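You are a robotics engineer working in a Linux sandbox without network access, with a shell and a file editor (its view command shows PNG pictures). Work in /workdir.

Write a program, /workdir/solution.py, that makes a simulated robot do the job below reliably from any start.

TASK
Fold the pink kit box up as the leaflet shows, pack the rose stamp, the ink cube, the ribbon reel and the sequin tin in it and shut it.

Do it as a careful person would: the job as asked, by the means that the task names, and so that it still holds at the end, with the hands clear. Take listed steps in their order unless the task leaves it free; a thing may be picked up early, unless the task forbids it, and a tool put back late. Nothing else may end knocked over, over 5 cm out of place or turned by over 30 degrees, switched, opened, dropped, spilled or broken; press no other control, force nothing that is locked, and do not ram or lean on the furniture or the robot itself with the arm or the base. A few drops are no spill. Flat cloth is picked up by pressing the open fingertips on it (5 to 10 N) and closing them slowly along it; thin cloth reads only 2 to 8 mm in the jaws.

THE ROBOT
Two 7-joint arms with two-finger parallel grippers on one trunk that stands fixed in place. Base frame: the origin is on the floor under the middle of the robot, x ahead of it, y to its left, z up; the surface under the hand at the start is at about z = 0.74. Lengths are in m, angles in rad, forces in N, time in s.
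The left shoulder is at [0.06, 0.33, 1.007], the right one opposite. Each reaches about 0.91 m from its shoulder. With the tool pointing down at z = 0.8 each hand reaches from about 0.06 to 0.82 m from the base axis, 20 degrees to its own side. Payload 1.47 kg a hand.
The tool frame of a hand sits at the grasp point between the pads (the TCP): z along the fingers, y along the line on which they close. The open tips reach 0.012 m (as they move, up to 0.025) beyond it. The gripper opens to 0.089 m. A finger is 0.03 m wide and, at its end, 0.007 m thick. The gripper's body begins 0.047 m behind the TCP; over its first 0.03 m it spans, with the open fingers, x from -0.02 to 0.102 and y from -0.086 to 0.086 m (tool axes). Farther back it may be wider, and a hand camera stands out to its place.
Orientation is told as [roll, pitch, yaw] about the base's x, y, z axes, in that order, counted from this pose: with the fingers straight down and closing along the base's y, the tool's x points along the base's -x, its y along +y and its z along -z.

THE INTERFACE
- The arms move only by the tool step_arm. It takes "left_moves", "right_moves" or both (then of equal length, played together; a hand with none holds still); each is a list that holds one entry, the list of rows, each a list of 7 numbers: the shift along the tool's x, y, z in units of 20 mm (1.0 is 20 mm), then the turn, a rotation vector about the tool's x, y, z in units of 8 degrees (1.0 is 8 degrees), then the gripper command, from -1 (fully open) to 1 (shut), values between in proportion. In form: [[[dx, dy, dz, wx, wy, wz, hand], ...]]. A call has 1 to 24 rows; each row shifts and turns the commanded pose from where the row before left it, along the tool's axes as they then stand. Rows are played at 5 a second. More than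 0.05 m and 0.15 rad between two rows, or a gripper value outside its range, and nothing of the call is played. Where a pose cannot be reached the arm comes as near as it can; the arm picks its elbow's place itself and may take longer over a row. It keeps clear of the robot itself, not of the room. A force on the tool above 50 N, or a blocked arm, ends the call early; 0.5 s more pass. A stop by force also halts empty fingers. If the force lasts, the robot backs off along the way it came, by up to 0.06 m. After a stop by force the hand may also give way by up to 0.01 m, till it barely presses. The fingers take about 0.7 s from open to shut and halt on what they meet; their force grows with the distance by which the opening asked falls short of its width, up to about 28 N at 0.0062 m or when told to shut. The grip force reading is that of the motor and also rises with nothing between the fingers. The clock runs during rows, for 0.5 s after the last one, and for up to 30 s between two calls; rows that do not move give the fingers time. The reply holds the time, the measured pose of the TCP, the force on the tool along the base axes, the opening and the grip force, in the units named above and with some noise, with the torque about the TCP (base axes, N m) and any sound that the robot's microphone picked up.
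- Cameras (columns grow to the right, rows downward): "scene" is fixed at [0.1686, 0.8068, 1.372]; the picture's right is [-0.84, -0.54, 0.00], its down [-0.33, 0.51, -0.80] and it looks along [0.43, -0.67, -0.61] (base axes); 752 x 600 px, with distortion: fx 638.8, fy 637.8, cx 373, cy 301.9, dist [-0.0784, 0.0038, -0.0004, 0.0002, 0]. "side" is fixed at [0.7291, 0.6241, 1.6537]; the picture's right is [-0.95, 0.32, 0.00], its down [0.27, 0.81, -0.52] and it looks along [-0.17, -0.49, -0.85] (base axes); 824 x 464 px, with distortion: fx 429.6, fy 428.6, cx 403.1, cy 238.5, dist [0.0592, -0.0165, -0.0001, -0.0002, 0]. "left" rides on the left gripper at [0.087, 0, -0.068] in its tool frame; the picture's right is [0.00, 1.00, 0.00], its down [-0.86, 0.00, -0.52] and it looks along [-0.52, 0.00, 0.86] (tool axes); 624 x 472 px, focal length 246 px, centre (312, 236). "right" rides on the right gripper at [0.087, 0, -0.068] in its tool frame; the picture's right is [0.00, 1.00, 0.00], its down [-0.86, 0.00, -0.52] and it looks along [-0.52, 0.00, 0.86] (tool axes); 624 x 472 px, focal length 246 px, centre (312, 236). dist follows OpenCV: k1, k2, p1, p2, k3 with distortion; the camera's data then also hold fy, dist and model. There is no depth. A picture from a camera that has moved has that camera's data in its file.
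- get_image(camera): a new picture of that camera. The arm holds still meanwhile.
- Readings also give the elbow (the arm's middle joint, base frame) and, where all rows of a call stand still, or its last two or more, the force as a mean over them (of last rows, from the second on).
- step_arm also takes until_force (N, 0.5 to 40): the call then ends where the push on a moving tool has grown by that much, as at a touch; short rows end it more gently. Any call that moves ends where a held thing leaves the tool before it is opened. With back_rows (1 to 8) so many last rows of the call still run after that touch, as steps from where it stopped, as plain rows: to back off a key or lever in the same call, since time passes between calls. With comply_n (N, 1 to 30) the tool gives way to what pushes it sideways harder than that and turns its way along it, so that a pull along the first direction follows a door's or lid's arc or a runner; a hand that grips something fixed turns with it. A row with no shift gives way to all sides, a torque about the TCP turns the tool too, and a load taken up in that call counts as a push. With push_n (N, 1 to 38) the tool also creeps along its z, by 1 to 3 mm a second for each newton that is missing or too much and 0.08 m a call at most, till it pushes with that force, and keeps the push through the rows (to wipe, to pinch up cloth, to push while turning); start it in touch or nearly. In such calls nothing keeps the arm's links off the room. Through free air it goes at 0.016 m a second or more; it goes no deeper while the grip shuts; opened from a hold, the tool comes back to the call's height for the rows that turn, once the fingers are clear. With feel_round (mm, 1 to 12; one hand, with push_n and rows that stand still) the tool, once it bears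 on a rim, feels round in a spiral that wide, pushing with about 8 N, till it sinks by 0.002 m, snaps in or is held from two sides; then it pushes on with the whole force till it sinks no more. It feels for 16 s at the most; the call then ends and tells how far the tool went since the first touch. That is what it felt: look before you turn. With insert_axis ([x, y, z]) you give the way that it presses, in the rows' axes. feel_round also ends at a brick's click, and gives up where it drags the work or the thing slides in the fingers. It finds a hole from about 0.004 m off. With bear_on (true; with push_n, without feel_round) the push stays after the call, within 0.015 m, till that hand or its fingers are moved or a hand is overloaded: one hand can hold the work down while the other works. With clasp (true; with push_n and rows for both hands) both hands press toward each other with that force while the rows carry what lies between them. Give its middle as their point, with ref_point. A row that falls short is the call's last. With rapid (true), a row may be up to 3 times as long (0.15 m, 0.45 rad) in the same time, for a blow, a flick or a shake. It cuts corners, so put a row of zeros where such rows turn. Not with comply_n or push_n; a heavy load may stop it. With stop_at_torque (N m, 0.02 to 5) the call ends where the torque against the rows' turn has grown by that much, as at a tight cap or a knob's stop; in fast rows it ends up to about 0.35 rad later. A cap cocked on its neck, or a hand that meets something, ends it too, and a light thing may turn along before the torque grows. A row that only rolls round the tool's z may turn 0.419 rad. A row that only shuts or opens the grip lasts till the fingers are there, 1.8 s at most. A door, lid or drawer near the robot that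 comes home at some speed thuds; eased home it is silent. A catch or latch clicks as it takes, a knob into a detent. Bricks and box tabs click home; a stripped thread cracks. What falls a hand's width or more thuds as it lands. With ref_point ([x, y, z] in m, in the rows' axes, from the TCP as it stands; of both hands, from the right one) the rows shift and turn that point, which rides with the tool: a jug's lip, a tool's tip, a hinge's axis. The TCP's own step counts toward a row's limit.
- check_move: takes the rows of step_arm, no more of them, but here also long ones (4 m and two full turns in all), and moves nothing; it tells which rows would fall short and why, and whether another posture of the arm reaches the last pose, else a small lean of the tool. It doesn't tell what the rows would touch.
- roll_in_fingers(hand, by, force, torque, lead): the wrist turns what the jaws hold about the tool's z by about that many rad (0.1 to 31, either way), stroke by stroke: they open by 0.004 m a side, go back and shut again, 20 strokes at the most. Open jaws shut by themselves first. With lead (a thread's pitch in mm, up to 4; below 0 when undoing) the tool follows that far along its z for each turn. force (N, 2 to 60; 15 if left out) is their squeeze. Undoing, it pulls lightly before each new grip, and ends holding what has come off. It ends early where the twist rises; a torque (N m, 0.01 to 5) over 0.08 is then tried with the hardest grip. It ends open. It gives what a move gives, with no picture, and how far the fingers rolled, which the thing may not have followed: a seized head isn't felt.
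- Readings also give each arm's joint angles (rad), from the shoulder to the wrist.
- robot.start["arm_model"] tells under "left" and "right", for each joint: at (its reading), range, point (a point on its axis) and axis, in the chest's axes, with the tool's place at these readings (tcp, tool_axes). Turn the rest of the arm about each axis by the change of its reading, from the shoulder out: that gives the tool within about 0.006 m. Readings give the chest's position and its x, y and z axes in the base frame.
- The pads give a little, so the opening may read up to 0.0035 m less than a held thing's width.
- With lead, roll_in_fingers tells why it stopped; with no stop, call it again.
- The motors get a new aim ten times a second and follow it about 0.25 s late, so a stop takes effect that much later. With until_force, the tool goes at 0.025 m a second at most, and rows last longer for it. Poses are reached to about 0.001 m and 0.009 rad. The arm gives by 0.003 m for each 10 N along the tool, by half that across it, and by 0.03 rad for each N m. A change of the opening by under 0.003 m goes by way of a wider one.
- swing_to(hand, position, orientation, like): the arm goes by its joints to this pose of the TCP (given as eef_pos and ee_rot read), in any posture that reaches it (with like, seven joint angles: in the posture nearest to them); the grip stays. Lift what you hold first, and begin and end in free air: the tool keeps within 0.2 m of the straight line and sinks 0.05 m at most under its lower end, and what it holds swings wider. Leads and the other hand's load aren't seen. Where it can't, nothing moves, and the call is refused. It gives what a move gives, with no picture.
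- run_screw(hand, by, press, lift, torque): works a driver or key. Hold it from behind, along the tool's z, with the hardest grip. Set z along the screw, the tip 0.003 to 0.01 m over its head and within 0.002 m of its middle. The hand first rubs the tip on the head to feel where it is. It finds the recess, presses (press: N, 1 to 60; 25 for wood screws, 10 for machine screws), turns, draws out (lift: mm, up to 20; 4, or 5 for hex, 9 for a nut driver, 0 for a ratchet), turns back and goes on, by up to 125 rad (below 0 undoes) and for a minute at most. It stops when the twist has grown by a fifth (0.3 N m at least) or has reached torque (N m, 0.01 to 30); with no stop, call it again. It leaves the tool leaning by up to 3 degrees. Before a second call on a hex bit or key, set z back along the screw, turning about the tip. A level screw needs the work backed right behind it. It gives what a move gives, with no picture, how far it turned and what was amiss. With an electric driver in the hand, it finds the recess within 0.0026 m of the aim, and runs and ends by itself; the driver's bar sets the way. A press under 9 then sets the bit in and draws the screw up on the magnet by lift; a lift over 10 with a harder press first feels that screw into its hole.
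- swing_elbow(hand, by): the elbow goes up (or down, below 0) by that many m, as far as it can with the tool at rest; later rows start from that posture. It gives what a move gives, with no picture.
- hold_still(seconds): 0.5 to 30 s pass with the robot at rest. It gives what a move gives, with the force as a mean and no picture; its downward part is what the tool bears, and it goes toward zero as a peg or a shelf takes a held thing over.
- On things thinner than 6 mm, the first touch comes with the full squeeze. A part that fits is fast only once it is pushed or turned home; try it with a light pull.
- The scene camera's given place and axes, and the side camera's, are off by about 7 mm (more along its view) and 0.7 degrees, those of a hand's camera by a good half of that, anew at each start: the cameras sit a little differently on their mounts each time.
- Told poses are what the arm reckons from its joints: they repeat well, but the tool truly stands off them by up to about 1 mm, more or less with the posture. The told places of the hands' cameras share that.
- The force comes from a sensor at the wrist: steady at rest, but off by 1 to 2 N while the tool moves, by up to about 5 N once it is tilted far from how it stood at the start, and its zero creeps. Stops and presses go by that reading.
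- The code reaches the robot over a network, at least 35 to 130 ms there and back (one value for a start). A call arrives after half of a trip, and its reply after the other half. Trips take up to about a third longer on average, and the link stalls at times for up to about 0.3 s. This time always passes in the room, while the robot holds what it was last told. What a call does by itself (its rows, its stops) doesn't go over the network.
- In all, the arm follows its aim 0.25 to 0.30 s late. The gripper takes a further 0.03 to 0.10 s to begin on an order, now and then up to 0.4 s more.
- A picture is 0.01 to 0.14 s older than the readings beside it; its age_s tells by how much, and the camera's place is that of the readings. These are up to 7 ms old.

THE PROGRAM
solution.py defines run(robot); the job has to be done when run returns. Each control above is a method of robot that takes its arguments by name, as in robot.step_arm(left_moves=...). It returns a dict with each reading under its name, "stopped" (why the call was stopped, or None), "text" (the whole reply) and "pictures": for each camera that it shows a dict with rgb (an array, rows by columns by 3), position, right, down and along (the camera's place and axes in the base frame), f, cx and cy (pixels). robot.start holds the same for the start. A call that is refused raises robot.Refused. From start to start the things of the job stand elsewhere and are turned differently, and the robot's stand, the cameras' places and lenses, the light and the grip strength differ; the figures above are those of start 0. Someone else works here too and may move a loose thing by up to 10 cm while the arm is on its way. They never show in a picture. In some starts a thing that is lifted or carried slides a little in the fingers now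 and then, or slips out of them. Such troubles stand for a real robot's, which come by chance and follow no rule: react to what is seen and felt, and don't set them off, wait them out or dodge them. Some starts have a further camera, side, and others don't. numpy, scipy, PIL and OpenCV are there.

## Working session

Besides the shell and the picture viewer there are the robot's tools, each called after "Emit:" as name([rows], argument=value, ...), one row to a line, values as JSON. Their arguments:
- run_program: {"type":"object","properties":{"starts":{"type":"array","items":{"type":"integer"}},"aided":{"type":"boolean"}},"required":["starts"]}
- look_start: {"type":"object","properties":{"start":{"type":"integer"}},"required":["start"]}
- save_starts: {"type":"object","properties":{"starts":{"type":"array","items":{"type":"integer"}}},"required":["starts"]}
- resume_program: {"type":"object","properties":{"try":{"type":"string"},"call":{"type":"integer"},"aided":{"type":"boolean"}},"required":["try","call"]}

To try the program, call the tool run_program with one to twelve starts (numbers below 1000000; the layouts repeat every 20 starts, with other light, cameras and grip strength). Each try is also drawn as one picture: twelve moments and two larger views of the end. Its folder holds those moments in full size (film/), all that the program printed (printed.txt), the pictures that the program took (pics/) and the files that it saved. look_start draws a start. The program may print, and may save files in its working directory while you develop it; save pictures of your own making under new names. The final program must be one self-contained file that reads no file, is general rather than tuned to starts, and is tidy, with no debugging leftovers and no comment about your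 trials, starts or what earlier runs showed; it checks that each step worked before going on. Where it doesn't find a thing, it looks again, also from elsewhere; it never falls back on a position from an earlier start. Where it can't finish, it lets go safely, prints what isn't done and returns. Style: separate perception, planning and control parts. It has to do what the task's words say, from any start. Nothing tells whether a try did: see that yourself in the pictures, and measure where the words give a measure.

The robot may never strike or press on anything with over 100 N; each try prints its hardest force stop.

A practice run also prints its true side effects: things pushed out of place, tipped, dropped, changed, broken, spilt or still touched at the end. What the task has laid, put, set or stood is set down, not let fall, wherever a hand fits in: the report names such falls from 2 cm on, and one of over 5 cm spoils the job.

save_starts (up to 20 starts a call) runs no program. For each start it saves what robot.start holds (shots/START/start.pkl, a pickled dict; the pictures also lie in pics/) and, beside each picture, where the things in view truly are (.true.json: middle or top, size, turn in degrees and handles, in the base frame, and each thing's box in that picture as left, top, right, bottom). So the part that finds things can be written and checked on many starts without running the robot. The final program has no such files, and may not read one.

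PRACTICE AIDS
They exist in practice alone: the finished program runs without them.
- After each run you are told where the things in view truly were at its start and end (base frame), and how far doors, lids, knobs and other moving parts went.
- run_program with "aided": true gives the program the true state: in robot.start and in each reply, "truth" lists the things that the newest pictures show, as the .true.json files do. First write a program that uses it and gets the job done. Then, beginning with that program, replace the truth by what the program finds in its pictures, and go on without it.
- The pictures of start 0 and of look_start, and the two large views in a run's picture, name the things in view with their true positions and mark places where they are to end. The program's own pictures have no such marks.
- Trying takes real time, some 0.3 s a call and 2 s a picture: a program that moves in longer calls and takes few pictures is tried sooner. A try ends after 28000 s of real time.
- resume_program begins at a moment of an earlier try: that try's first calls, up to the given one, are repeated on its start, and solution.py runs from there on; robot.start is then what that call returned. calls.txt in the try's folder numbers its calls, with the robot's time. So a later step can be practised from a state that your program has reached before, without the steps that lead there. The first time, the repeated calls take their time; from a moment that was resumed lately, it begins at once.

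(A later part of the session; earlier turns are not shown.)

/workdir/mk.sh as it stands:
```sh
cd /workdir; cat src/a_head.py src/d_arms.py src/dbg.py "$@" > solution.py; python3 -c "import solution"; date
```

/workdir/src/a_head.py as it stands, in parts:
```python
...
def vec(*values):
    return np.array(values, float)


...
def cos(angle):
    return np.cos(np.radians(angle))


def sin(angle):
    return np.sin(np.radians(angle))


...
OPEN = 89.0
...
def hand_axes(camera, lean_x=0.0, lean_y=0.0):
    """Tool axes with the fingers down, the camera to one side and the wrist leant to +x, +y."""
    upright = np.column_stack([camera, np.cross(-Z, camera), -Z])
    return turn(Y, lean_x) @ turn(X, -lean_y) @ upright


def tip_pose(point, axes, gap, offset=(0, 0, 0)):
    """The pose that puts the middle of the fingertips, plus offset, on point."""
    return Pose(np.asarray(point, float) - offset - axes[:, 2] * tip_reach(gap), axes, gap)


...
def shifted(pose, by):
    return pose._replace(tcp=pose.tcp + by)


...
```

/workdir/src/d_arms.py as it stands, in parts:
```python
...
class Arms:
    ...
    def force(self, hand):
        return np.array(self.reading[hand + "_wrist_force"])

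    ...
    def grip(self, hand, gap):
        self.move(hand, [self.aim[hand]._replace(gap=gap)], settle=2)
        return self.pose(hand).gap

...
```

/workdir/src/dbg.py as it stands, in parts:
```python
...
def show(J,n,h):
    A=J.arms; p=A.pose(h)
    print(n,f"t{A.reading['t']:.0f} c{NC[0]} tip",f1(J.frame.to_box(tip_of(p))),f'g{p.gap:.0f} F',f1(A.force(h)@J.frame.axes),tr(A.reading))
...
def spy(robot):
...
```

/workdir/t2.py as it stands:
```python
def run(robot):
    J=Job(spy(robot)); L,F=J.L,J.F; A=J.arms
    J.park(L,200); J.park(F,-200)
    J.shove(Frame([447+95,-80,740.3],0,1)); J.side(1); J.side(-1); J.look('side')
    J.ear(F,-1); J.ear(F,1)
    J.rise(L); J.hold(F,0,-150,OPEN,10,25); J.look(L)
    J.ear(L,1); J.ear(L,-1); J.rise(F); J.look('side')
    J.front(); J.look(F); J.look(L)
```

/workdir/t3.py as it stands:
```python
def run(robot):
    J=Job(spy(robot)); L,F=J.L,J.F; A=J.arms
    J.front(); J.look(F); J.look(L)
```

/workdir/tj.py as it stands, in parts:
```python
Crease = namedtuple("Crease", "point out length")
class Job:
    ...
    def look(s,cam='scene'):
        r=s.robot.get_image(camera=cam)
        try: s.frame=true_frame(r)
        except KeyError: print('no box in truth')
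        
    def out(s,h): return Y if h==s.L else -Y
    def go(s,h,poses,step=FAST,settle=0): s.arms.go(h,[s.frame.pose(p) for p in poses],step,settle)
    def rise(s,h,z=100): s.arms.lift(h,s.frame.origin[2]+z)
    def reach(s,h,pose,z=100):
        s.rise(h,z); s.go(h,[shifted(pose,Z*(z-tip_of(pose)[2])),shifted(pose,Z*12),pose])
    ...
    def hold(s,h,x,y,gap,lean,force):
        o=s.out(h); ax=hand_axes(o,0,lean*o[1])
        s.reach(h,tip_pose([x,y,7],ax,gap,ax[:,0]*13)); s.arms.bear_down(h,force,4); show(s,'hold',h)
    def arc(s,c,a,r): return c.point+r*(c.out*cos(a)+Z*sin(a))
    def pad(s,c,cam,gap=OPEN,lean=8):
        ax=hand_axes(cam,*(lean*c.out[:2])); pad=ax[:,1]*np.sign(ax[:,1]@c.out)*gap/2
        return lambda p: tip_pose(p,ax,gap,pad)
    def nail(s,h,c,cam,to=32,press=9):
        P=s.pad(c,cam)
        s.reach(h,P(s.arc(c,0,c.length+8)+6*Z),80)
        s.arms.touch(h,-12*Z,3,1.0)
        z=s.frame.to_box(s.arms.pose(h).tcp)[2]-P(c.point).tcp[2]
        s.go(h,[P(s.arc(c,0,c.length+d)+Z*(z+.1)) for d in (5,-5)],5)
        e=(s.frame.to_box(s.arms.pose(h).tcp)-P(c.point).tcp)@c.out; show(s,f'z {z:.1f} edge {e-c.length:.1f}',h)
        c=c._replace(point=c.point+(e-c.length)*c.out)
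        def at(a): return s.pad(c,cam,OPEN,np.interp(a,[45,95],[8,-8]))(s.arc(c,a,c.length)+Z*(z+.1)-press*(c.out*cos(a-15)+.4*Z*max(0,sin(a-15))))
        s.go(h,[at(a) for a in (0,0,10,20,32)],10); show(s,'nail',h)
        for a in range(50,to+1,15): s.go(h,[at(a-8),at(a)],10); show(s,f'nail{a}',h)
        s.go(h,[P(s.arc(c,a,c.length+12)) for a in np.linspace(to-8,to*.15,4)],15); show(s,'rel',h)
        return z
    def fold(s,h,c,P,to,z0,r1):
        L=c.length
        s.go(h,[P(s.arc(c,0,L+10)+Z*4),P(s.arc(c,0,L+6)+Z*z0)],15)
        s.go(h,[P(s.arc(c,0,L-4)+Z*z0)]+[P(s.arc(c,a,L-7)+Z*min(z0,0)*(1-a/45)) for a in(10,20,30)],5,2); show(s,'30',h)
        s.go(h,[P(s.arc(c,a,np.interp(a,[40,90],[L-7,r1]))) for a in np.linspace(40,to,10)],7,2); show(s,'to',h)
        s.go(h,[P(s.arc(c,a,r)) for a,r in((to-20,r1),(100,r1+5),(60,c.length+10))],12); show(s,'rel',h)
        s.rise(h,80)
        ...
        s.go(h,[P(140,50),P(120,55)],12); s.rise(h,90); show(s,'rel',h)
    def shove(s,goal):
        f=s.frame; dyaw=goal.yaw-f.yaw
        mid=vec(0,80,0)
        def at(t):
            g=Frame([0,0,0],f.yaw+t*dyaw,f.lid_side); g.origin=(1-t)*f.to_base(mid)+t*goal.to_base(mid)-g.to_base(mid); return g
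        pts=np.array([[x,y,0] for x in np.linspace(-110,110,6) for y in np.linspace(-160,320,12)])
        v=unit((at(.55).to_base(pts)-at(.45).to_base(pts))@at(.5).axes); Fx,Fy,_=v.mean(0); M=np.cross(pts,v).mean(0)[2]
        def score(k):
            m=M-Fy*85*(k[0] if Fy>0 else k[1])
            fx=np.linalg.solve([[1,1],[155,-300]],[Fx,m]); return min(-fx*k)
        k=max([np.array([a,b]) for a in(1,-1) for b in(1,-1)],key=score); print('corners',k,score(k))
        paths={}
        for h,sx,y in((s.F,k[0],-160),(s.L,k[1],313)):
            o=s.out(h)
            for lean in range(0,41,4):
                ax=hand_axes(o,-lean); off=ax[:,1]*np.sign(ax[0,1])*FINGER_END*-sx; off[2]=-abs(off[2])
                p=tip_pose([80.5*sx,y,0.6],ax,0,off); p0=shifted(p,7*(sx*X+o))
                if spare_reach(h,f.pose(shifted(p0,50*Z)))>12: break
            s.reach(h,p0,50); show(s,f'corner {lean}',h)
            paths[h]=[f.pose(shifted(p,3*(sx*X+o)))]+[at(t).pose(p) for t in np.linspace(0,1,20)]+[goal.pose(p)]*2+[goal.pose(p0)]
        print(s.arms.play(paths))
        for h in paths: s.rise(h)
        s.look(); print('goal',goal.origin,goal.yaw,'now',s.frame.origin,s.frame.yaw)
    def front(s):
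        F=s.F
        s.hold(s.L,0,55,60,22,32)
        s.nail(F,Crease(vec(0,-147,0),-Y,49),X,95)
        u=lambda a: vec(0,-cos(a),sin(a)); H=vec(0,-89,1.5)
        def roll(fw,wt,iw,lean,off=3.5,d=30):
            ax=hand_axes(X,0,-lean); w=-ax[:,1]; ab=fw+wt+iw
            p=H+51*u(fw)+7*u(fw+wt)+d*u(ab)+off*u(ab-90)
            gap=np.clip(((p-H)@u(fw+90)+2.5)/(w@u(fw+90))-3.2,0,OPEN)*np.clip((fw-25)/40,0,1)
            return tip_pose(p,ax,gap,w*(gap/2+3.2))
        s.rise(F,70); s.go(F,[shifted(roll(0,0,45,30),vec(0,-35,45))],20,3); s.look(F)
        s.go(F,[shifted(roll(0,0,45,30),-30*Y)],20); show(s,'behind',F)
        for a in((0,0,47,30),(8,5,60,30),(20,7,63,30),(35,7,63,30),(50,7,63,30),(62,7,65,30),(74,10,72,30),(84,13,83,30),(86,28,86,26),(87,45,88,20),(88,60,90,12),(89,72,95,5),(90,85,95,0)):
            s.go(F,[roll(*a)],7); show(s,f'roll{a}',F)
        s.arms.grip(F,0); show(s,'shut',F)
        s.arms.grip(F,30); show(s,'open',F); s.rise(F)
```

Emit:
resume_program(try="012_start7", call=62, aided=true)

```text
start 7: the program ran to its end; ended at 194 s after 54 calls; force stops 0; side effects: kit box is still touched; kit box inner is still touched; picture: runs/018_start7/film.png
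truly, at the start (base frame, m): pink kit box middle [0.613, -0.076, 0.741], turned -2.0 degrees; rose stamp middle [0.725, -0.317, 0.751], turned -8.0 degrees; pink kit box inside top [0.613, -0.074, 0.743], turned -2.0 degrees; ink cube middle [0.508, 0.27, 0.75], turned -64.0 degrees; ribbon reel middle [0.803, -0.329, 0.75], turned -83.0 degrees; sequin tin middle [0.756, 0.303, 0.751], turned 128.0 degrees; pink kit box left front ear middle [0.499, -0.186, 0.741], turned to -0.0 degrees (shut 90.0, open 0.0); pink kit box left side middle [0.503, -0.071, 0.741], turned to 0.0 degrees (shut 90.0, open 0.0); pink kit box left lid wing middle [0.523, 0.156, 0.741], turned to 0.0 degrees (shut 90.0, open 0.0); pink kit box left back ear middle [0.508, 0.043, 0.741], turned to 0.0 degrees (shut 90.0, open 0.0); pink kit box front wall middle [0.608, -0.191, 0.741], turned to -0.0 degrees (shut 90.0, open 0.0); pink kit box wall top middle [0.607, -0.22, 0.741], turned to -0.0 degrees (shut 90.0, open 0.0); pink kit box inner wall middle [0.606, -0.248, 0.741], turned to -0.0 degrees (shut 90.0, open 0.0); pink kit box lid middle [0.622, 0.148, 0.741], turned to 0.0 degrees (shut 90.0, open 0.0); pink kit box back wall middle [0.618, 0.039, 0.741], turned to -0.0 degrees (shut 90.0, open 0.0); pink kit box lid flap middle [0.627, 0.253, 0.741], turned to 0.0 degrees (shut 90.0, open 0.0)
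truly, at the end (base frame, m): pink kit box middle [0.542, -0.082, 0.741], turned -1.0 degrees; rose stamp middle [0.725, -0.317, 0.751], turned -8.0 degrees; pink kit box inside top [0.542, -0.081, 0.743], turned -1.0 degrees; ink cube middle [0.463, 0.282, 0.75], turned -105.0 degrees; ribbon reel middle [0.803, -0.329, 0.75], turned -83.0 degrees; sequin tin middle [0.756, 0.303, 0.751], turned 128.0 degrees; pink kit box inner wall middle [0.541, -0.254, 0.741], turned to -0.0 degrees (shut 90.0, open 0.0); pink kit box wall top middle [0.541, -0.226, 0.742], turned to -0.0 degrees (shut 90.0, open 0.0); pink kit box back wall middle [0.544, 0.032, 0.741], turned to 0.3 degrees (shut 90.0, open 0.0); pink kit box left back ear middle [0.472, 0.006, 0.777], turned to 85.2 degrees (shut 90.0, open 0.0); pink kit box right back ear middle [0.614, 0.004, 0.777], turned to 86.7 degrees (shut 90.0, open 0.0); pink kit box front wall middle [0.541, -0.197, 0.742], turned to -0.0 degrees (shut 90.0, open 0.0); pink kit box left side middle [0.446, -0.081, 0.764], turned to 61.6 degrees (shut 90.0, open 0.0); pink kit box right side middle [0.638, -0.083, 0.764], turned to 62.6 degrees (shut 90.0, open 0.0); pink kit box right front ear middle [0.611, -0.171, 0.778], turned to 84.6 degrees (shut 90.0, open 0.0); pink kit box left front ear middle [0.471, -0.17, 0.778], turned to 84.0 degrees (shut 90.0, open 0.0)
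truly, parts that move: pink kit box left front ear turns from 90 (shut) to 0 (open) degrees: -0 at the start, -0 to 84.1 on the way, 84 at the end; pink kit box left side turns from 90 (shut) to 0 (open) degrees: 0 at the start, 0 to 61.6 on the way, 61.6 at the end; pink kit box left lid wing turns from 90 (shut) to 0 (open) degrees: 0 at the start, 0 to 0 on the way, 0 at the end; pink kit box left back ear turns from 90 (shut) to 0 (open) degrees: 0 at the start, 0 to 85.2 on the way, 85.2 at the end; pink kit box front wall turns from 90 (shut) to 0 (open) degrees: -0 at the start, -0.1 to 0.2 on the way, -0 at the end; pink kit box wall top turns from 90 (shut) to 0 (open) degrees: -0 at the start, -0.7 to 0.1 on the way, -0 at the end; pink kit box inner wall turns from 90 (shut) to 0 (open) degrees: -0 at the start, -0 to 0.7 on the way, -0 at the end; pink kit box lid turns from 90 (shut) to 0 (open) degrees: 0 at the start, 0 to 0 on the way, 0 at the end
hold t134 c6 tip -2.6,43.1,7.5 g63 F -1.6,-0.5,31.2 box 542,-83,0 LS=62 RS=63 LFE=84 RFE=85 LBE=85 RBE=87
lean 8 z 0.82 -0.1,-0.2,0.3
  dz -1.5 before -7.2,0.3 F -0.4,2.7 | in 1.4,-0.1 F -8.3,2.7
  dz -0.7 before -6.4,0.7 F 0.3,0.9 | in 1.3,0.6 F -8.1,0.3
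  dz 0 before -6.9,1.2 F 0.1,0.2 | in 1.4,1.4 F -7.6,0.2
  dz 0.7 before -6.8,2.0 F 0.0,0.0 | in 7.2,3.5 F -0.8,2.5
lean 2 z 0.45 -0.3,0.1,-0.2
  dz -1.5 before -7.7,0.0 F -1.1,2.6 | in 1.1,-0.3 F -9.2,4.7
  dz -0.7 before -6.3,-0.4 F 1.1,1.6 | in 1.4,-0.1 F -7.8,3.2
  dz 0 before -7.3,0.0 F 0.1,0.3 | in 1.4,-0.3 F -8.3,2.4
  dz 0.7 before -7.2,0.3 F 0.2,0.0 | in 1.4,-0.1 F -8.3,0.6
  dz 1.4 before -6.9,0.9 F 0.0,-0.2 | in 1.4,0.4 F -8.1,-0.1
  dz 2.1 before -7.1,1.4 F 0.0,-0.1 | in 6.2,2.6 F -1.9,2.9
lean -2 z 5.25 1.1,-0.3,-1.4
  dz -1.5 before -7.0,5.0 F 0.5,0.3 | in 6.9,3.5 F -0.9,-2.1
lean -8 z 10.30 4.0,-5.3,-9.9
  dz -1.5 before -4.1,12.1 F -2.6,-5.8 | in 6.0,9.0 F -7.0,-9.7
lean o3 z -0.04 0.3,0.0,0.0
  dz -1.5 before -7.5,0.1 F -1.2,3.0 | in 1.6,-0.0 F -7.8,4.0
  dz -0.7 before -6.4,-0.0 F 0.9,2.2 | in 1.9,-0.1 F -7.6,2.4
  dz 0 before -6.4,0.1 F 1.4,2.6 | in 2.0,-0.0 F -7.9,2.7
  dz 0.7 before -7.0,0.4 F -0.2,0.1 | in 5.3,2.5 F -2.7,4.2
end t194 c54 tip 1.3,-197.1,2.3 g0 F -0.6,-2.7,4.2 box 542,-82,-1
```

```bash
cd /workdir
python3 - <<'E'
s=open('tj.py').read()
s=s.replace("def pad(s,c,cam,gap=OPEN,lean=8)","def pad(s,c,cam,gap=OPEN,lean=4)")
s=s.replace("s.go(h,[P(s.arc(c,0,c.length+d)+Z*(z+.1)) for d in (5,-5)],5)","s.go(h,[P(s.arc(c,0,c.length+d)+Z*(z-1.)) for d in (5,-5)],5)")
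s=s.replace("[45,95],[8,-8]))(s.arc(c,a,c.length)+Z*(z+.1)","[45,95],[4,-8]))(s.arc(c,a,c.length)+Z*(z-(a==0))")
open('tj.py','w').write(s)
E
sh mk.sh tj.py t3.py
```

```text
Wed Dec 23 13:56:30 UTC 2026
```

Emit:
resume_program(try="012_start7", call=62, aided=true)

```text
start 7: the program ran to its end; ended at 175 s after 37 calls; force stops 0; side effects: kit box is still touched; picture: runs/019_start7/film.png
truly, at the start (base frame, m): pink kit box middle [0.613, -0.076, 0.741], turned -2.0 degrees; rose stamp middle [0.725, -0.317, 0.751], turned -8.0 degrees; pink kit box inside top [0.613, -0.074, 0.743], turned -2.0 degrees; ink cube middle [0.508, 0.27, 0.75], turned -64.0 degrees; ribbon reel middle [0.803, -0.329, 0.75], turned -83.0 degrees; sequin tin middle [0.756, 0.303, 0.751], turned 128.0 degrees; pink kit box left front ear middle [0.499, -0.186, 0.741], turned to -0.0 degrees (shut 90.0, open 0.0); pink kit box left side middle [0.503, -0.071, 0.741], turned to 0.0 degrees (shut 90.0, open 0.0); pink kit box left lid wing middle [0.523, 0.156, 0.741], turned to 0.0 degrees (shut 90.0, open 0.0); pink kit box left back ear middle [0.508, 0.043, 0.741], turned to 0.0 degrees (shut 90.0, open 0.0); pink kit box front wall middle [0.608, -0.191, 0.741], turned to -0.0 degrees (shut 90.0, open 0.0); pink kit box wall top middle [0.607, -0.22, 0.741], turned to -0.0 degrees (shut 90.0, open 0.0); pink kit box inner wall middle [0.606, -0.248, 0.741], turned to -0.0 degrees (shut 90.0, open 0.0); pink kit box lid middle [0.622, 0.148, 0.741], turned to 0.0 degrees (shut 90.0, open 0.0); pink kit box back wall middle [0.618, 0.039, 0.741], turned to -0.0 degrees (shut 90.0, open 0.0); pink kit box lid flap middle [0.627, 0.253, 0.741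], turned to 0.0 degrees (shut 90.0, open 0.0)
truly, at the end (base frame, m): pink kit box middle [0.542, -0.082, 0.741], turned -1.0 degrees; rose stamp middle [0.725, -0.317, 0.751], turned -8.0 degrees; pink kit box inside top [0.542, -0.081, 0.743], turned -1.0 degrees; ink cube middle [0.463, 0.282, 0.75], turned -105.0 degrees; ribbon reel middle [0.803, -0.329, 0.75], turned -83.0 degrees; sequin tin middle [0.756, 0.303, 0.751], turned 128.0 degrees; pink kit box back wall middle [0.543, 0.032, 0.742], turned to 0.3 degrees (shut 90.0, open 0.0); pink kit box left back ear middle [0.472, 0.006, 0.777], turned to 85.2 degrees (shut 90.0, open 0.0); pink kit box right back ear middle [0.614, 0.004, 0.777], turned to 86.7 degrees (shut 90.0, open 0.0); pink kit box left side middle [0.446, -0.082, 0.764], turned to 61.6 degrees (shut 90.0, open 0.0); pink kit box right front ear middle [0.611, -0.171, 0.778], turned to 84.6 degrees (shut 90.0, open 0.0); pink kit box left front ear middle [0.471, -0.171, 0.778], turned to 84.0 degrees (shut 90.0, open 0.0); pink kit box right side middle [0.638, -0.083, 0.764], turned to 62.6 degrees (shut 90.0, open 0.0); pink kit box front wall middle [0.541, -0.197, 0.742], turned to 0.3 degrees (shut 90.0, open 0.0); pink kit box inner wall middle [0.541, -0.245, 0.762], turned to 47.9 degrees (shut 90.0, open 0.0); pink kit box wall top middle [0.541, -0.226, 0.742], turned to 3.3 degrees (shut 90.0, open 0.0)
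truly, parts that move: pink kit box left front ear turns from 90 (shut) to 0 (open) degrees: -0 at the start, -0 to 84.1 on the way, 84 at the end; pink kit box left side turns from 90 (shut) to 0 (open) degrees: 0 at the start, 0 to 61.6 on the way, 61.6 at the end; pink kit box left lid wing turns from 90 (shut) to 0 (open) degrees: 0 at the start, 0 to 0 on the way, 0 at the end; pink kit box left back ear turns from 90 (shut) to 0 (open) degrees: 0 at the start, 0 to 85.2 on the way, 85.2 at the end; pink kit box front wall turns from 90 (shut) to 0 (open) degrees: -0 at the start, -0.1 to 14.6 on the way, 0.3 at the end; pink kit box wall top turns from 90 (shut) to 0 (open) degrees: -0 at the start, -0.7 to 17.9 on the way, 3.3 at the end; pink kit box inner wall turns from 90 (shut) to 0 (open) degrees: -0 at the start, -0 to 86.7 on the way, 47.9 at the end; pink kit box lid turns from 90 (shut) to 0 (open) degrees: 0 at the start, 0 to 0 on the way, 0 at the end
hold t134 c6 tip -2.6,43.2,7.3 g64 F -1.6,0.2,30.2 box 542,-83,0 LS=62 RS=63 LFE=84 RFE=85 LBE=85 RBE=87
z 0.6 edge -0.9 t141 c9 tip 0.2,-150.8,3.0 g89 F -0.4,-5.9,1.7 box 542,-83,0 
nail t143 c10 tip 0.5,-143.2,28.9 g89 F -0.5,-12.3,3.2 box 542,-83,0 IW=15 WT=15
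nail50 t144 c11 tip 0.7,-132.2,40.9 g89 F -3.4,-10.2,6.6 box 542,-82,0 IW=32 WT=18
nail65 t145 c12 tip 0.7,-120.8,45.2 g89 F -3.6,-7.2,8.2 box 542,-82,0 IW=51 WT=15
nail80 t146 c13 tip 0.9,-108.3,45.1 g89 F -1.5,-3.3,5.8 box 542,-82,0 IW=70 WT=13
nail95 t147 c14 tip 0.6,-96.1,42.6 g89 F -0.2,-1.4,4.8 box 542,-82,0 IW=86
rel t149 c15 tip 0.3,-160.1,17.9 g89 F 0.0,0.2,0.3 box 542,-82,0 IW=42 WT=4
behind t154 c19 tip 1.2,-203.8,18.4 g0 F -0.2,0.4,0.0 box 542,-82,0 
roll(0, 0, 47, 30) t155 c20 tip 0.3,-173.4,19.4 g0 F 0.1,-0.9,-0.2 box 542,-82,0 IW=50 WT=7 FW=2
roll(8, 5, 60, 30) t156 c21 tip 0.4,-161.4,36.1 g0 F 0.1,-1.3,-0.9 box 542,-82,0 IW=58 WT=9 FW=11
roll(20, 7, 63, 30) t158 c22 tip 0.5,-150.0,49.8 g0 F 0.0,-1.3,-0.9 box 542,-82,0 IW=70 WT=11 FW=13
roll(35, 7, 63, 30) t159 c23 tip 0.2,-138.0,61.7 g7 F 0.3,-1.4,-0.4 box 542,-82,0 IW=77 WT=13
roll(50, 7, 63, 30) t160 c24 tip 0.4,-124.3,68.2 g18 F 0.3,-1.8,-0.5 box 542,-82,0 IW=79
roll(62, 7, 65, 30) t161 c25 tip 0.5,-111.6,69.0 g26 F 0.3,-2.4,-0.2 box 542,-82,0 IW=87 WT=15 FW=15
roll(74, 10, 72, 30) t163 c26 tip 1.5,-94.9,63.9 g30 F -0.2,0.1,0.2 box 542,-82,0 IW=48 WT=3 FW=0
roll(84, 13, 83, 30) t165 c27 tip 1.1,-82.2,52.4 g34 F -0.2,0.4,0.0 box 542,-82,0 
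roll(86, 28, 86, 26) t166 c28 tip 0.4,-79.5,41.9 g34 F -0.1,0.0,0.0 box 542,-82,0 
roll(87, 45, 88, 20) t168 c29 tip 0.2,-79.9,34.1 g30 F -0.1,0.0,-0.1 box 542,-82,0 
roll(88, 60, 90, 12) t169 c30 tip 0.9,-81.3,28.3 g24 F -0.2,0.4,0.0 box 542,-82,0 
roll(89, 72, 95, 5) t169 c31 tip 1.0,-84.9,24.6 g16 F -0.1,-0.4,-0.5 box 542,-82,0 
roll(90, 85, 95, 0) t170 c32 tip 1.1,-87.7,23.1 g9 F 0.0,0.1,0.0 box 542,-82,0 
shut t172 c33 tip 0.6,-87.7,23.1 g0 F -0.2,0.3,0.0 box 542,-82,0 
open t173 c34 tip 0.2,-87.7,23.1 g30 F 0.0,0.1,0.0 box 542,-82,0
```

```bash
cd /workdir && python3 - <<'E'
s=open('tj.py').read()
s=s[:s.index('    def front(s):')]+'''    def front(s):
        s.hold(s.L,0,55,60,22,32)
        s.nail(s.F,Crease(vec(0,-147,0),-Y,49),X,95); s.roll()
    def roll(s):
        F=s.F
        u=lambda a: vec(0,-cos(a),sin(a)); H=vec(0,-89,1.5)
        def strad(fw,ab,gap=6,d=16): return tip_pose(H+58*u(fw)+d*u(ab),hand_axes(X,0,ab-90),gap)
        s.rise(F,70); s.go(F,[strad(0,48,30,70)],20,1)
        s.go(F,[strad(0,48,30,25),strad(0,50,20),strad(0,52)],12,1); show(s,'strad',F)
        for fw,ab in((20,62),(45,80),(70,98),(90,112)):
            s.go(F,[strad(fw,ab)],10); show(s,f'cr{fw},{ab}',F)
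        s.go(F,[strad(65,102),strad(45,90),strad(45,90,25),strad(45,90,25,65)],12); show(s,'rel',F)
        def roll(fw,wt,iw,lean,lag=0,off=3.5,d=24):
            ax=hand_axes(X,0,-lean); w=-ax[:,1]; ab=fw+wt+iw
            p=H+51*u(fw)+7*u(fw+wt)+d*u(ab)+off*u(ab-90); n=u(fw-lag+90)
            gap=np.clip(((p-H)@n+2.5)/(w@n)-3.2,0,OPEN)
            return tip_pose(p,ax,gap,w*(gap/2+3.2))
        s.go(F,[roll(40,4,42,45,0,20,70),roll(40,4,42,45,0,18)],20); show(s,'behind',F)
        for a in((45,4,42,45,5),(55,6,48,45,7),(65,8,56,45,8),(74,11,66,45,8),(82,14,78,45,7),(86,24,86,40,4),(87,45,88,30,2),(88,60,90,18),(89,72,95,8),(90,85,95,0)):
            s.go(F,[roll(*a)],7); show(s,f'roll{a}',F)
        s.arms.grip(F,0); show(s,'shut',F)
        s.arms.grip(F,30); show(s,'open',F); s.rise(F)
'''
open('tj.py','w').write(s)
E
sh mk.sh tj.py t3.py
```

```text
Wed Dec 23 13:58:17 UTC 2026
```

Emit:
resume_program(try="012_start7", call=62, aided=true)

```text
start 7: the program crashed; ended at 177 s after 34 calls; force stops 1, the hardest at 52 N; side effects: kit box is still touched; kit box roll is still touched; kit box inner is still touched; picture: runs/020_start7/film.png
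truly, at the start (base frame, m): pink kit box middle [0.613, -0.076, 0.741], turned -2.0 degrees; rose stamp middle [0.725, -0.317, 0.751], turned -8.0 degrees; pink kit box inside top [0.613, -0.074, 0.743], turned -2.0 degrees; ink cube middle [0.508, 0.27, 0.75], turned -64.0 degrees; ribbon reel middle [0.803, -0.329, 0.75], turned -83.0 degrees; sequin tin middle [0.756, 0.303, 0.751], turned 128.0 degrees; pink kit box left front ear middle [0.499, -0.186, 0.741], turned to -0.0 degrees (shut 90.0, open 0.0); pink kit box left side middle [0.503, -0.071, 0.741], turned to 0.0 degrees (shut 90.0, open 0.0); pink kit box left lid wing middle [0.523, 0.156, 0.741], turned to 0.0 degrees (shut 90.0, open 0.0); pink kit box left back ear middle [0.508, 0.043, 0.741], turned to 0.0 degrees (shut 90.0, open 0.0); pink kit box front wall middle [0.608, -0.191, 0.741], turned to -0.0 degrees (shut 90.0, open 0.0); pink kit box wall top middle [0.607, -0.22, 0.741], turned to -0.0 degrees (shut 90.0, open 0.0); pink kit box inner wall middle [0.606, -0.248, 0.741], turned to -0.0 degrees (shut 90.0, open 0.0); pink kit box lid middle [0.622, 0.148, 0.741], turned to 0.0 degrees (shut 90.0, open 0.0); pink kit box back wall middle [0.618, 0.039, 0.741], turned to -0.0 degrees (shut 90.0, open 0.0); pink kit box lid flap middle [0.627, 0.253, 0.741], turned to 0.0 degrees (shut 90.0, open 0.0)
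truly, at the end (base frame, m): pink kit box middle [0.542, -0.082, 0.741], turned 0.0 degrees; rose stamp middle [0.725, -0.317, 0.751], turned -8.0 degrees; pink kit box inside top [0.542, -0.081, 0.743], turned 0.0 degrees; ink cube middle [0.463, 0.282, 0.75], turned -105.0 degrees; ribbon reel middle [0.803, -0.329, 0.75], turned -83.0 degrees; sequin tin middle [0.756, 0.303, 0.751], turned 128.0 degrees; pink kit box wall top middle [0.542, -0.162, 0.795], turned to 12.0 degrees (shut 90.0, open 0.0); pink kit box inner wall middle [0.542, -0.136, 0.801], turned to 62.2 degrees (shut 90.0, open 0.0); pink kit box front wall middle [0.542, -0.167, 0.767], turned to 99.1 degrees (shut 90.0, open 0.0); pink kit box back wall middle [0.543, 0.032, 0.742], turned to 0.2 degrees (shut 90.0, open 0.0); pink kit box right back ear middle [0.608, 0.005, 0.775], turned to 86.7 degrees (shut 90.0, open 0.0); pink kit box left back ear middle [0.477, 0.007, 0.775], turned to 83.9 degrees (shut 90.0, open 0.0); pink kit box right front ear middle [0.612, -0.15, 0.773], turned to 128.1 degrees (shut 90.0, open 0.0); pink kit box left front ear middle [0.472, -0.15, 0.773], turned to 126.7 degrees (shut 90.0, open 0.0); pink kit box left side middle [0.45, -0.082, 0.766], turned to 71.0 degrees (shut 90.0, open 0.0); pink kit box right side middle [0.635, -0.083, 0.766], turned to 71.5 degrees (shut 90.0, open 0.0)
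truly, parts that move: pink kit box left front ear turns from 90 (shut) to 0 (open) degrees: -0 at the start, -0 to 126.7 on the way, 126.7 at the end; pink kit box left side turns from 90 (shut) to 0 (open) degrees: 0 at the start, 0 to 71 on the way, 71 at the end; pink kit box left lid wing turns from 90 (shut) to 0 (open) degrees: 0 at the start, 0 to 0 on the way, 0 at the end; pink kit box left back ear turns from 90 (shut) to 0 (open) degrees: 0 at the start, 0 to 85.2 on the way, 83.9 at the end; pink kit box front wall turns from 90 (shut) to 0 (open) degrees: -0 at the start, -0.1 to 99.1 on the way, 99.1 at the end; pink kit box wall top turns from 90 (shut) to 0 (open) degrees: -0 at the start, -0.7 to 20 on the way, 12 at the end; pink kit box inner wall turns from 90 (shut) to 0 (open) degrees: -0 at the start, -0 to 82 on the way, 62.2 at the end; pink kit box lid turns from 90 (shut) to 0 (open) degrees: 0 at the start, 0 to 0 on the way, 0 at the end
1,-1.6 box 542,-82,0 IW=43 FW=35
cr70,98 t158 c22 tip 0.0,-107.7,72.8 g7 F -1.7,-3.1,1.5 box 542,-82,0 IW=39 FW=60
cr90,112 t160 c23 tip 0.2,-83.6,76.4 g7 F -2.4,-2.5,3.1 box 542,-82,0 IW=35 WT=8 FW=79
rel t163 c24 tip -0.1,-129.8,107.7 g25 F 0.1,0.1,-0.1 box 542,-82,0 IW=40 FW=37
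behind t165 c25 tip 0.1,-156.2,58.5 g4 F 0.1,0.1,0.4 box 542,-82,0 
roll(45, 4, 42, 45, 5) t166 c26 tip 0.1,-142.3,57.4 g22 F -0.3,-0.8,0.2 box 542,-82,0 IW=42 FW=43
roll(55, 6, 48, 45, 7) t167 c27 tip 0.1,-129.2,62.0 g26 F -0.5,-0.9,0.9 box 542,-82,0 IW=46 FW=52
roll(65, 8, 56, 45, 8) t169 c28 tip -0.1,-113.7,62.6 g31 F 0.1,-0.8,1.6 box 542,-82,0 IW=52 WT=9 FW=63
roll(74, 11, 66, 45, 8) t170 c29 tip 0.1,-99.6,58.6 g35 F 0.1,-1.0,2.3 box 542,-82,0 IW=62 WT=12 FW=71
roll(82, 14, 78, 45, 7) t172 c30 tip 0.3,-86.9,53.2 g38 F -1.2,-0.4,8.1 box 542,-82,0 IW=66 FW=81 LS=64 RS=64 LFE=100 RFE=100
roll(86, 24, 86, 40, 4) t173 c31 tip 0.7,-77.9,51.6 g38 F -4.2,3.0,16.9 box 542,-82,0 FW=90 LS=66 RS=67 LFE=114 RFE=114
roll(87, 45, 88, 30, 2) t174 c32 tip 0.8,-73.6,53.2 g33 F -8.3,5.0,28.6 box 542,-82,0 FW=94 LS=68 RS=69 LFE=122 RFE=121
roll(88, 60, 90, 18) t176 c33 tip 1.1,-70.9,56.4 g27 F -12.2,8.2,37.6 box 542,-82,0 IW=68 WT=10 FW=96 LFE=126 RFE=125
  [34] stopped in row 2 (right hand): the force on the tool passed its limit at 52 N (the readings are from after the stop); the commanded pose is now the measured one
Traceback (most recent call last):
  File "solution.py", line 384, in run
    J.front(); J.look(F); J.look(L)
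    ~~~~~~~^^
  File "solution.py", line 362, in front
    s.nail(s.F,Crease(vec(0,-147,0),-Y,49),X,95); s.roll()
                                                  ~~~~~~^^
  File "solution.py", line 379, in roll
    s.go(F,[roll(*a)],7); show(s,f'roll{a}',F)
    ~~~~^^^^^^^^^^^^^^^^
  File "solution.py", line 291, in go
    def go(s,h,poses,step=FAST,settle=0): s.arms.go(h,[s.frame.pose(p) for p in poses],step,settle)
                                          ~~~~~~~~~^^^^^^^^^^^^^^^^^^^^^^^^^^^^^^^^^^^^^^^^^^^^^^^^
  File "solution.py", line 196, in go
    raise Trouble(stopped)
<run_path>.Trouble: stopped in row 2 (right hand): the force on the tool passed its limit at 52 N (the readings are from after the stop); the commanded pose is now the measured one
```

```bash
cd /workdir
cat runs/012_start7/printed.txt | cut -c1-150 | head -50; sed -n 1,40p runs/012_start7/calls.txt | cut -c1-90
```

```text
corners [1 1] 0.46268911018105197
corner 0 t13 c4 tip 93.6,-166.9,0.2 g0 F 0.1,0.2,0.1 box 613,-76,-2 
corner 0 t16 c5 tip 94.4,320.2,0.0 g0 F 0.3,0.0,-0.3 box 613,-76,-2 
None
goal [542.  -80.  740.3] 0 now [542.  -82.  740.3] 0.0
hold t32 c13 tip -23.9,52.0,6.4 g89 F -0.4,-0.4,24.2 box 542,-82,0 
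nail t40 c17 tip 80.4,-13.3,30.8 g89 F 8.3,-1.9,-0.4 box 540,-83,-1 RS=29
rel t42 c18 tip 101.7,-10.2,10.2 g89 F 0.1,0.2,-0.2 box 540,-83,-1 RS=9
30 t46 c20 tip 79.4,-62.1,27.4 g89 F 3.9,-0.1,-3.2 box 540,-83,-1 RS=32
to t51 c21 tip 7.6,-61.6,34.0 g89 F 3.1,-0.2,6.6 box 540,-83,-1 RS=137 RFE=-5 RBE=-5
rel t53 c22 tip 70.5,-62.3,60.1 g89 F -0.3,-0.1,-0.2 box 540,-83,-1 RS=71 RFE=-1 RBE=-1
hold t63 c28 tip 19.6,52.6,6.2 g89 F -1.9,-0.7,25.7 box 540,-83,-1 RS=71 RFE=-1 RBE=-1
30 t69 c32 tip -82.8,-62.7,23.2 g89 F -5.2,-0.1,-3.1 box 541,-83,0 LS=27 RS=71 RBE=-1
to t74 c33 tip -4.7,-60.9,32.6 g89 F -5.0,-0.7,8.5 box 542,-83,0 LS=142 RS=71 LFE=-15 RFE=-1 LBE=-15 RBE=-1
rel t76 c34 tip -71.0,-62.1,60.7 g89 F -0.1,0.1,-0.4 box 542,-83,0 LS=73 RS=71 LFE=-2 LBE=-2 RBE=-1
ear t84 c39 tip -72.9,-50.2,28.6 g0 F 0.4,-0.6,0.0 box 542,-83,0 LS=65 RS=71 LFE=162 LBE=-2 RBE=-1
rel t88 c41 tip -44.8,-58.9,90.2 g0 F -0.1,-0.1,-0.4 box 542,-83,0 LS=63 RS=71 LFE=84 LBE=-2 RBE=-1
ear t94 c43 tip 72.7,-49.5,27.8 g0 F -0.3,-0.5,-0.1 box 542,-83,0 LS=63 RS=63 LFE=84 RFE=164 LBE=-2 RBE=-1
rel t96 c45 tip 45.2,-57.9,89.6 g0 F -0.1,-0.3,-0.3 box 542,-83,0 LS=63 RS=63 LFE=84 RFE=85 LBE=-2 RBE=-1
hold t106 c51 tip -1.2,-137.1,4.4 g89 F -1.4,0.2,24.5 box 542,-83,0 LS=63 RS=63 LFE=84 RFE=85 LBE=-2 RBE=-1
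ear t112 c54 tip 73.4,51.3,28.5 g0 F -0.8,0.4,-0.1 box 542,-83,0 IW=1 LS=63 RS=63 LFE=84 RFE=85 LBE=-2 RBE=162
rel t114 c56 tip 46.1,58.6,90.2 g0 F -0.2,-0.5,-0.2 box 542,-83,0 IW=1 LS=63 RS=63 LFE=84 RFE=85 LBE=-2 RBE=87
ear t120 c58 tip -73.4,51.3,28.2 g0 F 0.3,0.7,-0.4 box 542,-83,0 IW=1 LS=63 RS=63 LFE=84 RFE=85 LBE=164 RBE=87
rel t123 c60 tip -46.0,59.0,89.2 g0 F 0.1,0.1,-0.5 box 542,-83,0 IW=1 LS=62 RS=63 LFE=84 RFE=85 LBE=85 RBE=87
hold t134 c67 tip -2.2,25.5,7.7 g63 F -1.3,0.1,22.1 box 542,-83,0 LS=62 RS=63 LFE=84 RFE=85 LBE=85 RBE=87
nail t146 c72 tip 1.1,-106.9,77.2 g89 F 0.1,0.2,0.0 box 542,-83,0 IW=-2 WT=7 LS=62 RS=63 LFE=84 RFE=85 LBE=85 RBE=87
rel t148 c73 tip 0.8,-160.7,13.8 g89 F -0.1,0.2,0.0 box 542,-83,0 IW=-2 WT=7 LS=62 RS=63 LFE=84 RFE=85 LBE=85 RBE=87
in t153 c76 tip -0.0,-200.2,4.6 g0 F -0.5,-2.2,0.0 box 542,-83,0 IW=-1 WT=7 LS=62 RS=63 LFE=84 RFE=85 LBE=85 RBE=87
up t156 c77 tip 0.1,-94.3,89.5 g0 F 0.3,0.1,0.0 box 542,-82,0 WT=8 LS=62 RS=63 LFE=84 RFE=85 LBE=85 RBE=87
roll20 t157 c78 tip -0.1,-91.3,84.6 g20 F 0.2,0.2,0.2 box 542,-82,0 WT=8 LS=62 RS=63 LFE=84 RFE=85 LBE=85 RBE=87
roll45 t159 c79 tip 0.1,-84.0,73.7 g37 F -0.2,0.3,0.1 box 542,-82,0 WT=8 LS=62 RS=63 LFE=84 RFE=85 LBE=85 RBE=87
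roll70 t161 c80 tip 0.4,-77.7,60.1 g45 F -0.2,0.2,0.0 box 542,-82,0 WT=8 LS=62 RS=63 LFE=84 RFE=85 LBE=85 RBE=87
roll90 t162 c81 tip 0.7,-73.3,47.4 g46 F -0.1,0.2,0.0 box 542,-82,0 WT=8 LS=62 RS=63 LFE=84 RFE=85 LBE=85 RBE=87
roll105 t164 c82 tip 1.1,-71.8,41.7 g41 F -0.2,0.0,0.1 box 542,-82,0 WT=8 LS=62 RS=63 LFE=84 RFE=85 LBE=85 RBE=87
roll120 t165 c83 tip -0.1,-72.5,34.4 g37 F -0.1,0.2,0.2 box 542,-82,0 WT=8 LS=62 RS=63 LFE=84 RFE=85 LBE=85 RBE=87
roll135 t166 c84 tip 1.1,-74.2,29.2 g31 F 0.0,0.1,-0.2 box 542,-82,0 WT=8 LS=62 RS=63 LFE=84 RFE=85 LBE=85 RBE=87
roll150 t167 c85 tip 0.5,-77.4,24.5 g24 F -0.1,0.2,0.1 box 542,-82,0 WT=8 LS=62 RS=63 LFE=84 RFE=85 LBE=85 RBE=87
roll165 t168 c86 tip 1.0,-81.8,22.3 g17 F -0.3,0.2,-0.2 box 542,-83,0 WT=8 LS=62 RS=63 LFE=84 RFE=85 LBE=85 RBE=87
roll180 t170 c87 tip 0.9,-85.6,19.4 g8 F -0.1,0.0,0.0 box 542,-83,0 WT=8 LS=62 RS=63 LFE=84 RFE=85 LBE=85 RBE=87
shut t171 c88 tip 0.7,-85.6,20.1 g0 F 0.0,0.1,-0.1 box 542,-83,0 WT=8 LS=62 RS=63 LFE=84 RFE=85 LBE=85 RBE=87
open t172 c89 tip 0.2,-85.4,20.1 g30 F 0.0,0.0,0.1 box 542,-83,0 WT=8 LS=62 RS=63 LFE=84 RFE=85 LBE=85 RBE=87
1 0.1 s get_image
2 5.8 s swing_to
3 11.2 s swing_to
4 13.4 s step_arm
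5 15.7 s step_arm
6 21.1 s step_arm
7 22.5 s step_arm
8 23.9 s step_arm
9 23.9 s get_image
10 27.1 s step_arm
11 29.1 s step_arm
12 30.5 s step_arm
13 32.1 s step_arm
14 34.3 s step_arm
15 34.3 s get_image
16 36.7 s step_arm
17 40.3 s step_arm
18 41.9 s step_arm
19 43.6 s step_arm
20 46.2 s step_arm
21 51.2 s step_arm
22 53.4 s step_arm
23 54.4 s step_arm
24 56.5 s step_arm
25 58.3 s step_arm
26 60.3 s step_arm
27 61.7 s step_arm
28 63.3 s step_arm
29 65.7 s step_arm
30 65.7 s get_image
31 66.7 s step_arm
32 69.3 s step_arm
33 74.3 s step_arm
34 76.5 s step_arm
35 77.4 s step_arm
36 77.5 s get_image
37 78.5 s step_arm
38 80.4 s step_arm
39 83.8 s step_arm
40 86.0 s step_arm
```

```bash
cd /workdir && cat > t4.py <<'E'
def run(robot):
    s=J=Job(spy(robot)); L,F=J.L,J.F; A=J.arms
    c=Crease(vec(-84,-62,0),-X,52); P=s.pad(c,-Y)
    for to,wait in ((150,0),(150,15),(160,0),(170,0),(180,0),(188,0)):
        s.go(F,[P(s.arc(c,60,75)),P(s.arc(c,50,45))])
        s.go(F,[P(s.arc(c,a,43)) for a in np.linspace(60,to,10)],12,1); show(s,f'to{to}',F)
        if wait: A.reading=s.robot.hold_still(seconds=wait); show(s,'wait',F)
        big=A.force(F)[2]>25
        s.go(F,[P(s.arc(c,a,r)) for a,r in((to-20,43),(120,50),(90,62),(60,75))],12,3); show(s,'rel',F)
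        if big: break
    A.reading=s.robot.hold_still(seconds=20); show(s,'wait',F)
E
sh mk.sh tj.py t4.py
```

```text
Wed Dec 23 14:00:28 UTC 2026
```

Emit:
resume_program(try="012_start7", call=35, aided=true)

```text
start 7: the program ran to its end; ended at 150 s after 18 calls; force stops 0; side effects: kit box is still touched; picture: runs/021_start7/film.png
truly, at the start (base frame, m): pink kit box middle [0.613, -0.076, 0.741], turned -2.0 degrees; rose stamp middle [0.725, -0.317, 0.751], turned -8.0 degrees; pink kit box inside top [0.613, -0.074, 0.743], turned -2.0 degrees; ink cube middle [0.508, 0.27, 0.75], turned -64.0 degrees; ribbon reel middle [0.803, -0.329, 0.75], turned -83.0 degrees; sequin tin middle [0.756, 0.303, 0.751], turned 128.0 degrees; pink kit box left front ear middle [0.499, -0.186, 0.741], turned to -0.0 degrees (shut 90.0, open 0.0); pink kit box left side middle [0.503, -0.071, 0.741], turned to 0.0 degrees (shut 90.0, open 0.0); pink kit box left lid wing middle [0.523, 0.156, 0.741], turned to 0.0 degrees (shut 90.0, open 0.0); pink kit box left back ear middle [0.508, 0.043, 0.741], turned to 0.0 degrees (shut 90.0, open 0.0); pink kit box front wall middle [0.608, -0.191, 0.741], turned to -0.0 degrees (shut 90.0, open 0.0); pink kit box wall top middle [0.607, -0.22, 0.741], turned to -0.0 degrees (shut 90.0, open 0.0); pink kit box inner wall middle [0.606, -0.248, 0.741], turned to -0.0 degrees (shut 90.0, open 0.0); pink kit box lid middle [0.622, 0.148, 0.741], turned to 0.0 degrees (shut 90.0, open 0.0); pink kit box back wall middle [0.618, 0.039, 0.741], turned to -0.0 degrees (shut 90.0, open 0.0); pink kit box lid flap middle [0.627, 0.253, 0.741], turned to 0.0 degrees (shut 90.0, open 0.0)
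truly, at the end (base frame, m): pink kit box middle [0.543, -0.082, 0.741], turned 0.0 degrees; rose stamp middle [0.725, -0.317, 0.751], turned -8.0 degrees; pink kit box inside top [0.543, -0.081, 0.743], turned 0.0 degrees; ink cube middle [0.463, 0.282, 0.75], turned -105.0 degrees; ribbon reel middle [0.803, -0.329, 0.75], turned -83.0 degrees; sequin tin middle [0.756, 0.303, 0.751], turned 128.0 degrees; pink kit box back wall middle [0.543, 0.032, 0.741], turned to 0.3 degrees (shut 90.0, open 0.0); pink kit box left front ear middle [0.442, -0.191, 0.768], turned to -39.0 degrees (shut 90.0, open 0.0); pink kit box left side middle [0.46, -0.082, 0.767], turned to 92.6 degrees (shut 90.0, open 0.0); pink kit box right side middle [0.636, -0.082, 0.766], turned to 70.9 degrees (shut 90.0, open 0.0); pink kit box right back ear middle [0.636, 0.032, 0.765], turned to -1.0 degrees (shut 90.0, open 0.0); pink kit box front wall middle [0.543, -0.197, 0.742], turned to -0.0 degrees (shut 90.0, open 0.0); pink kit box left back ear middle [0.443, 0.026, 0.768], turned to -38.0 degrees (shut 90.0, open 0.0); pink kit box wall top middle [0.543, -0.226, 0.742], turned to -0.0 degrees (shut 90.0, open 0.0); pink kit box inner wall middle [0.543, -0.255, 0.742], turned to -0.0 degrees (shut 90.0, open 0.0); pink kit box lid middle [0.543, 0.142, 0.742], turned to -0.3 degrees (shut 90.0, open 0.0)
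truly, parts that move: pink kit box left front ear turns from 90 (shut) to 0 (open) degrees: -0 at the start, -78.9 to -0 on the way, -39 at the end; pink kit box left side turns from 90 (shut) to 0 (open) degrees: 0 at the start, 0 to 161.4 on the way, 92.6 at the end; pink kit box left lid wing turns from 90 (shut) to 0 (open) degrees: 0 at the start, 0 to 0 on the way, 0 at the end; pink kit box left back ear turns from 90 (shut) to 0 (open) degrees: 0 at the start, -78.8 to 0.1 on the way, -38 at the end; pink kit box front wall turns from 90 (shut) to 0 (open) degrees: -0 at the start, -0 to -0 on the way, -0 at the end; pink kit box wall top turns from 90 (shut) to 0 (open) degrees: -0 at the start, -0 to -0 on the way, -0 at the end; pink kit box inner wall turns from 90 (shut) to 0 (open) degrees: -0 at the start, -0 to -0 on the way, -0 at the end; pink kit box lid turns from 90 (shut) to 0 (open) degrees: 0 at the start, -0.3 to 0 on the way, -0.3 at the end
to150 t81 c3 tip -5.4,-62.2,28.0 g89 F -10.4,-1.7,9.9 box 542,-83,0 LS=144 RS=71 LFE=-20 LBE=-20
rel t84 c4 tip -77.2,-62.7,67.3 g89 F -0.1,-0.1,-0.5 box 543,-83,0 LS=77 LFE=-7 LBE=-7
to150 t88 c6 tip -4.8,-62.1,27.8 g89 F -8.4,-1.5,9.5 box 543,-83,0 LS=145 LFE=-22 LBE=-22
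wait t104 c7 tip -3.9,-62.1,27.2 g89 F -5.9,-0.9,7.5 box 543,-83,0 LS=147 LFE=-28 LBE=-28
rel t107 c8 tip -77.2,-62.5,67.0 g89 F -0.2,-0.2,-0.3 box 543,-83,0 LS=88 LFE=-13 LBE=-13
to160 t111 c10 tip -2.3,-62.2,23.9 g89 F -10.9,-2.9,15.2 box 543,-83,0 LS=151 LFE=-40 LBE=-40
rel t114 c11 tip -77.1,-61.7,67.6 g89 F -0.1,0.1,-0.4 box 543,-83,0 LS=88 LFE=-20 LBE=-20
to170 t118 c13 tip 0.4,-62.4,19.1 g89 F -10.5,-3.8,19.2 box 543,-83,0 LS=158 LFE=-66 LBE=-66
rel t122 c14 tip -77.1,-62.7,67.6 g89 F -0.1,0.0,0.0 box 543,-83,0 LS=90 LFE=-33 LBE=-33
to180 t125 c16 tip 1.2,-62.5,16.0 g89 F -14.6,-4.9,28.7 box 543,-82,0 LS=161 LFE=-79 LBE=-79
rel t129 c17 tip -77.4,-62.0,66.9 g89 F 0.1,0.3,-0.2 box 543,-82,0 LS=93 LFE=-39 LBE=-38
wait t150 c18 tip -77.4,-62.0,67.0 g89 F -0.1,0.1,0.1 box 543,-82,0
```

```bash
cd /workdir
python3 - <<'E'
s=open('tj.py').read()
a=s.index('    def fold(s'); b=s.index('    def shove(s')
s=s[:a]+'''    def fold(s,h,c,cam,to,z0,wait):
        L=c.length; P=s.pad(c,cam)
        s.go(h,[P(s.arc(c,0,L+10)+Z*4),P(s.arc(c,0,L+6)+Z*z0)],15)
        s.go(h,[P(s.arc(c,0,L-4)+Z*z0)]+[P(s.arc(c,a,L-7)+Z*min(z0,0)*(1-a/45)) for a in(10,20,30)],5); show(s,'30',h)
        Q=lambda a,r: s.pad(c,cam,np.interp(a,[45,100],[OPEN,45]))(s.arc(c,a,r))
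        s.go(h,[Q(a,np.interp(a,[40,90],[L-7,L-9])) for a in np.linspace(40,to,12)],10,1); show(s,'to',h)
        s.arms.reading=s.robot.hold_still(seconds=wait); show(s,'wait',h)
        s.go(h,[Q(a,r) for a,r in((to-20,L-9),(115,L-2),(100,L+12))],12); s.rise(h,80); show(s,'rel',h)
    def side(s,sx):
        s.hold(s.L,-22*sx,65,OPEN,18,32 if sx>0 else 26)
        c=Crease(vec(84*sx,-62,0),X*sx,52)
        if sx>0: z=s.nail(s.F,c._replace(point=vec(84,-10,0)),-Y,32,8)+.5
        else: z=-6; s.reach(s.F,s.pad(c,-Y)(s.arc(c,0,62)+6*Z),80); s.look(s.F)
        s.fold(s.F,c,-Y,152,z,20)
    def wing(s,sx):
        s.hold(s.F,-25*sx,162,OPEN,22,32 if sx>0 else 26)
        c=Crease(vec(80*sx,276,0),X*sx,43)
        if sx>0: z=s.nail(s.L,c._replace(point=vec(80,232,0)),Y,32,8)+.5
        else: z=-6; s.reach(s.L,s.pad(c,Y)(s.arc(c,0,53)+6*Z),80)
        s.look(s.L); s.fold(s.L,c,Y,158,z,15)
    def flap(s):
        s.hold(s.F,0,175,60,25,32)
        c=Crease(vec(0,308,0),Y,43)
        z=s.nail(s.L,c,X,32,8)+.5
        s.look(s.L); s.fold(s.L,c,X,172,z,15)
    def ear(s,h,sx):
        o=s.out(h); ax=hand_axes(o); n=-sx*X
        hinge=vec(84*sx,0,22)+86*o
        def P(a,r=40):
            gap=min(35,r*sin(max(a,90))-.7)
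            return tip_pose(hinge+r*(o*cos(a)+n*sin(a))-n*(gap/2+3.2),ax,gap)
        s.reach(h,shifted(P(0),30*sx*X),90)
        s.go(h,[P(a) for a in np.linspace(0,152,12)],14,2); show(s,'ear',h)
        s.go(h,[shifted(P(152)._replace(gap=45),10*n+10*Z)],12); s.rise(h,90); show(s,'rel',h)
'''+s[b:]
s=s.replace("s.go(F,[roll(*a)],7); show(s,f'roll{a}',F)","s.go(F,[roll(*a)],7); show(s,f'roll{a}',F)\n            if s.arms.force(F)[2]>28: break")
s=s.replace("(70,98),(90,112)","(70,98),(96,116)")
open('tj.py','w').write(s)
E
sh mk.sh tj.py t2.py
```

```text
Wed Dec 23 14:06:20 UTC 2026
```

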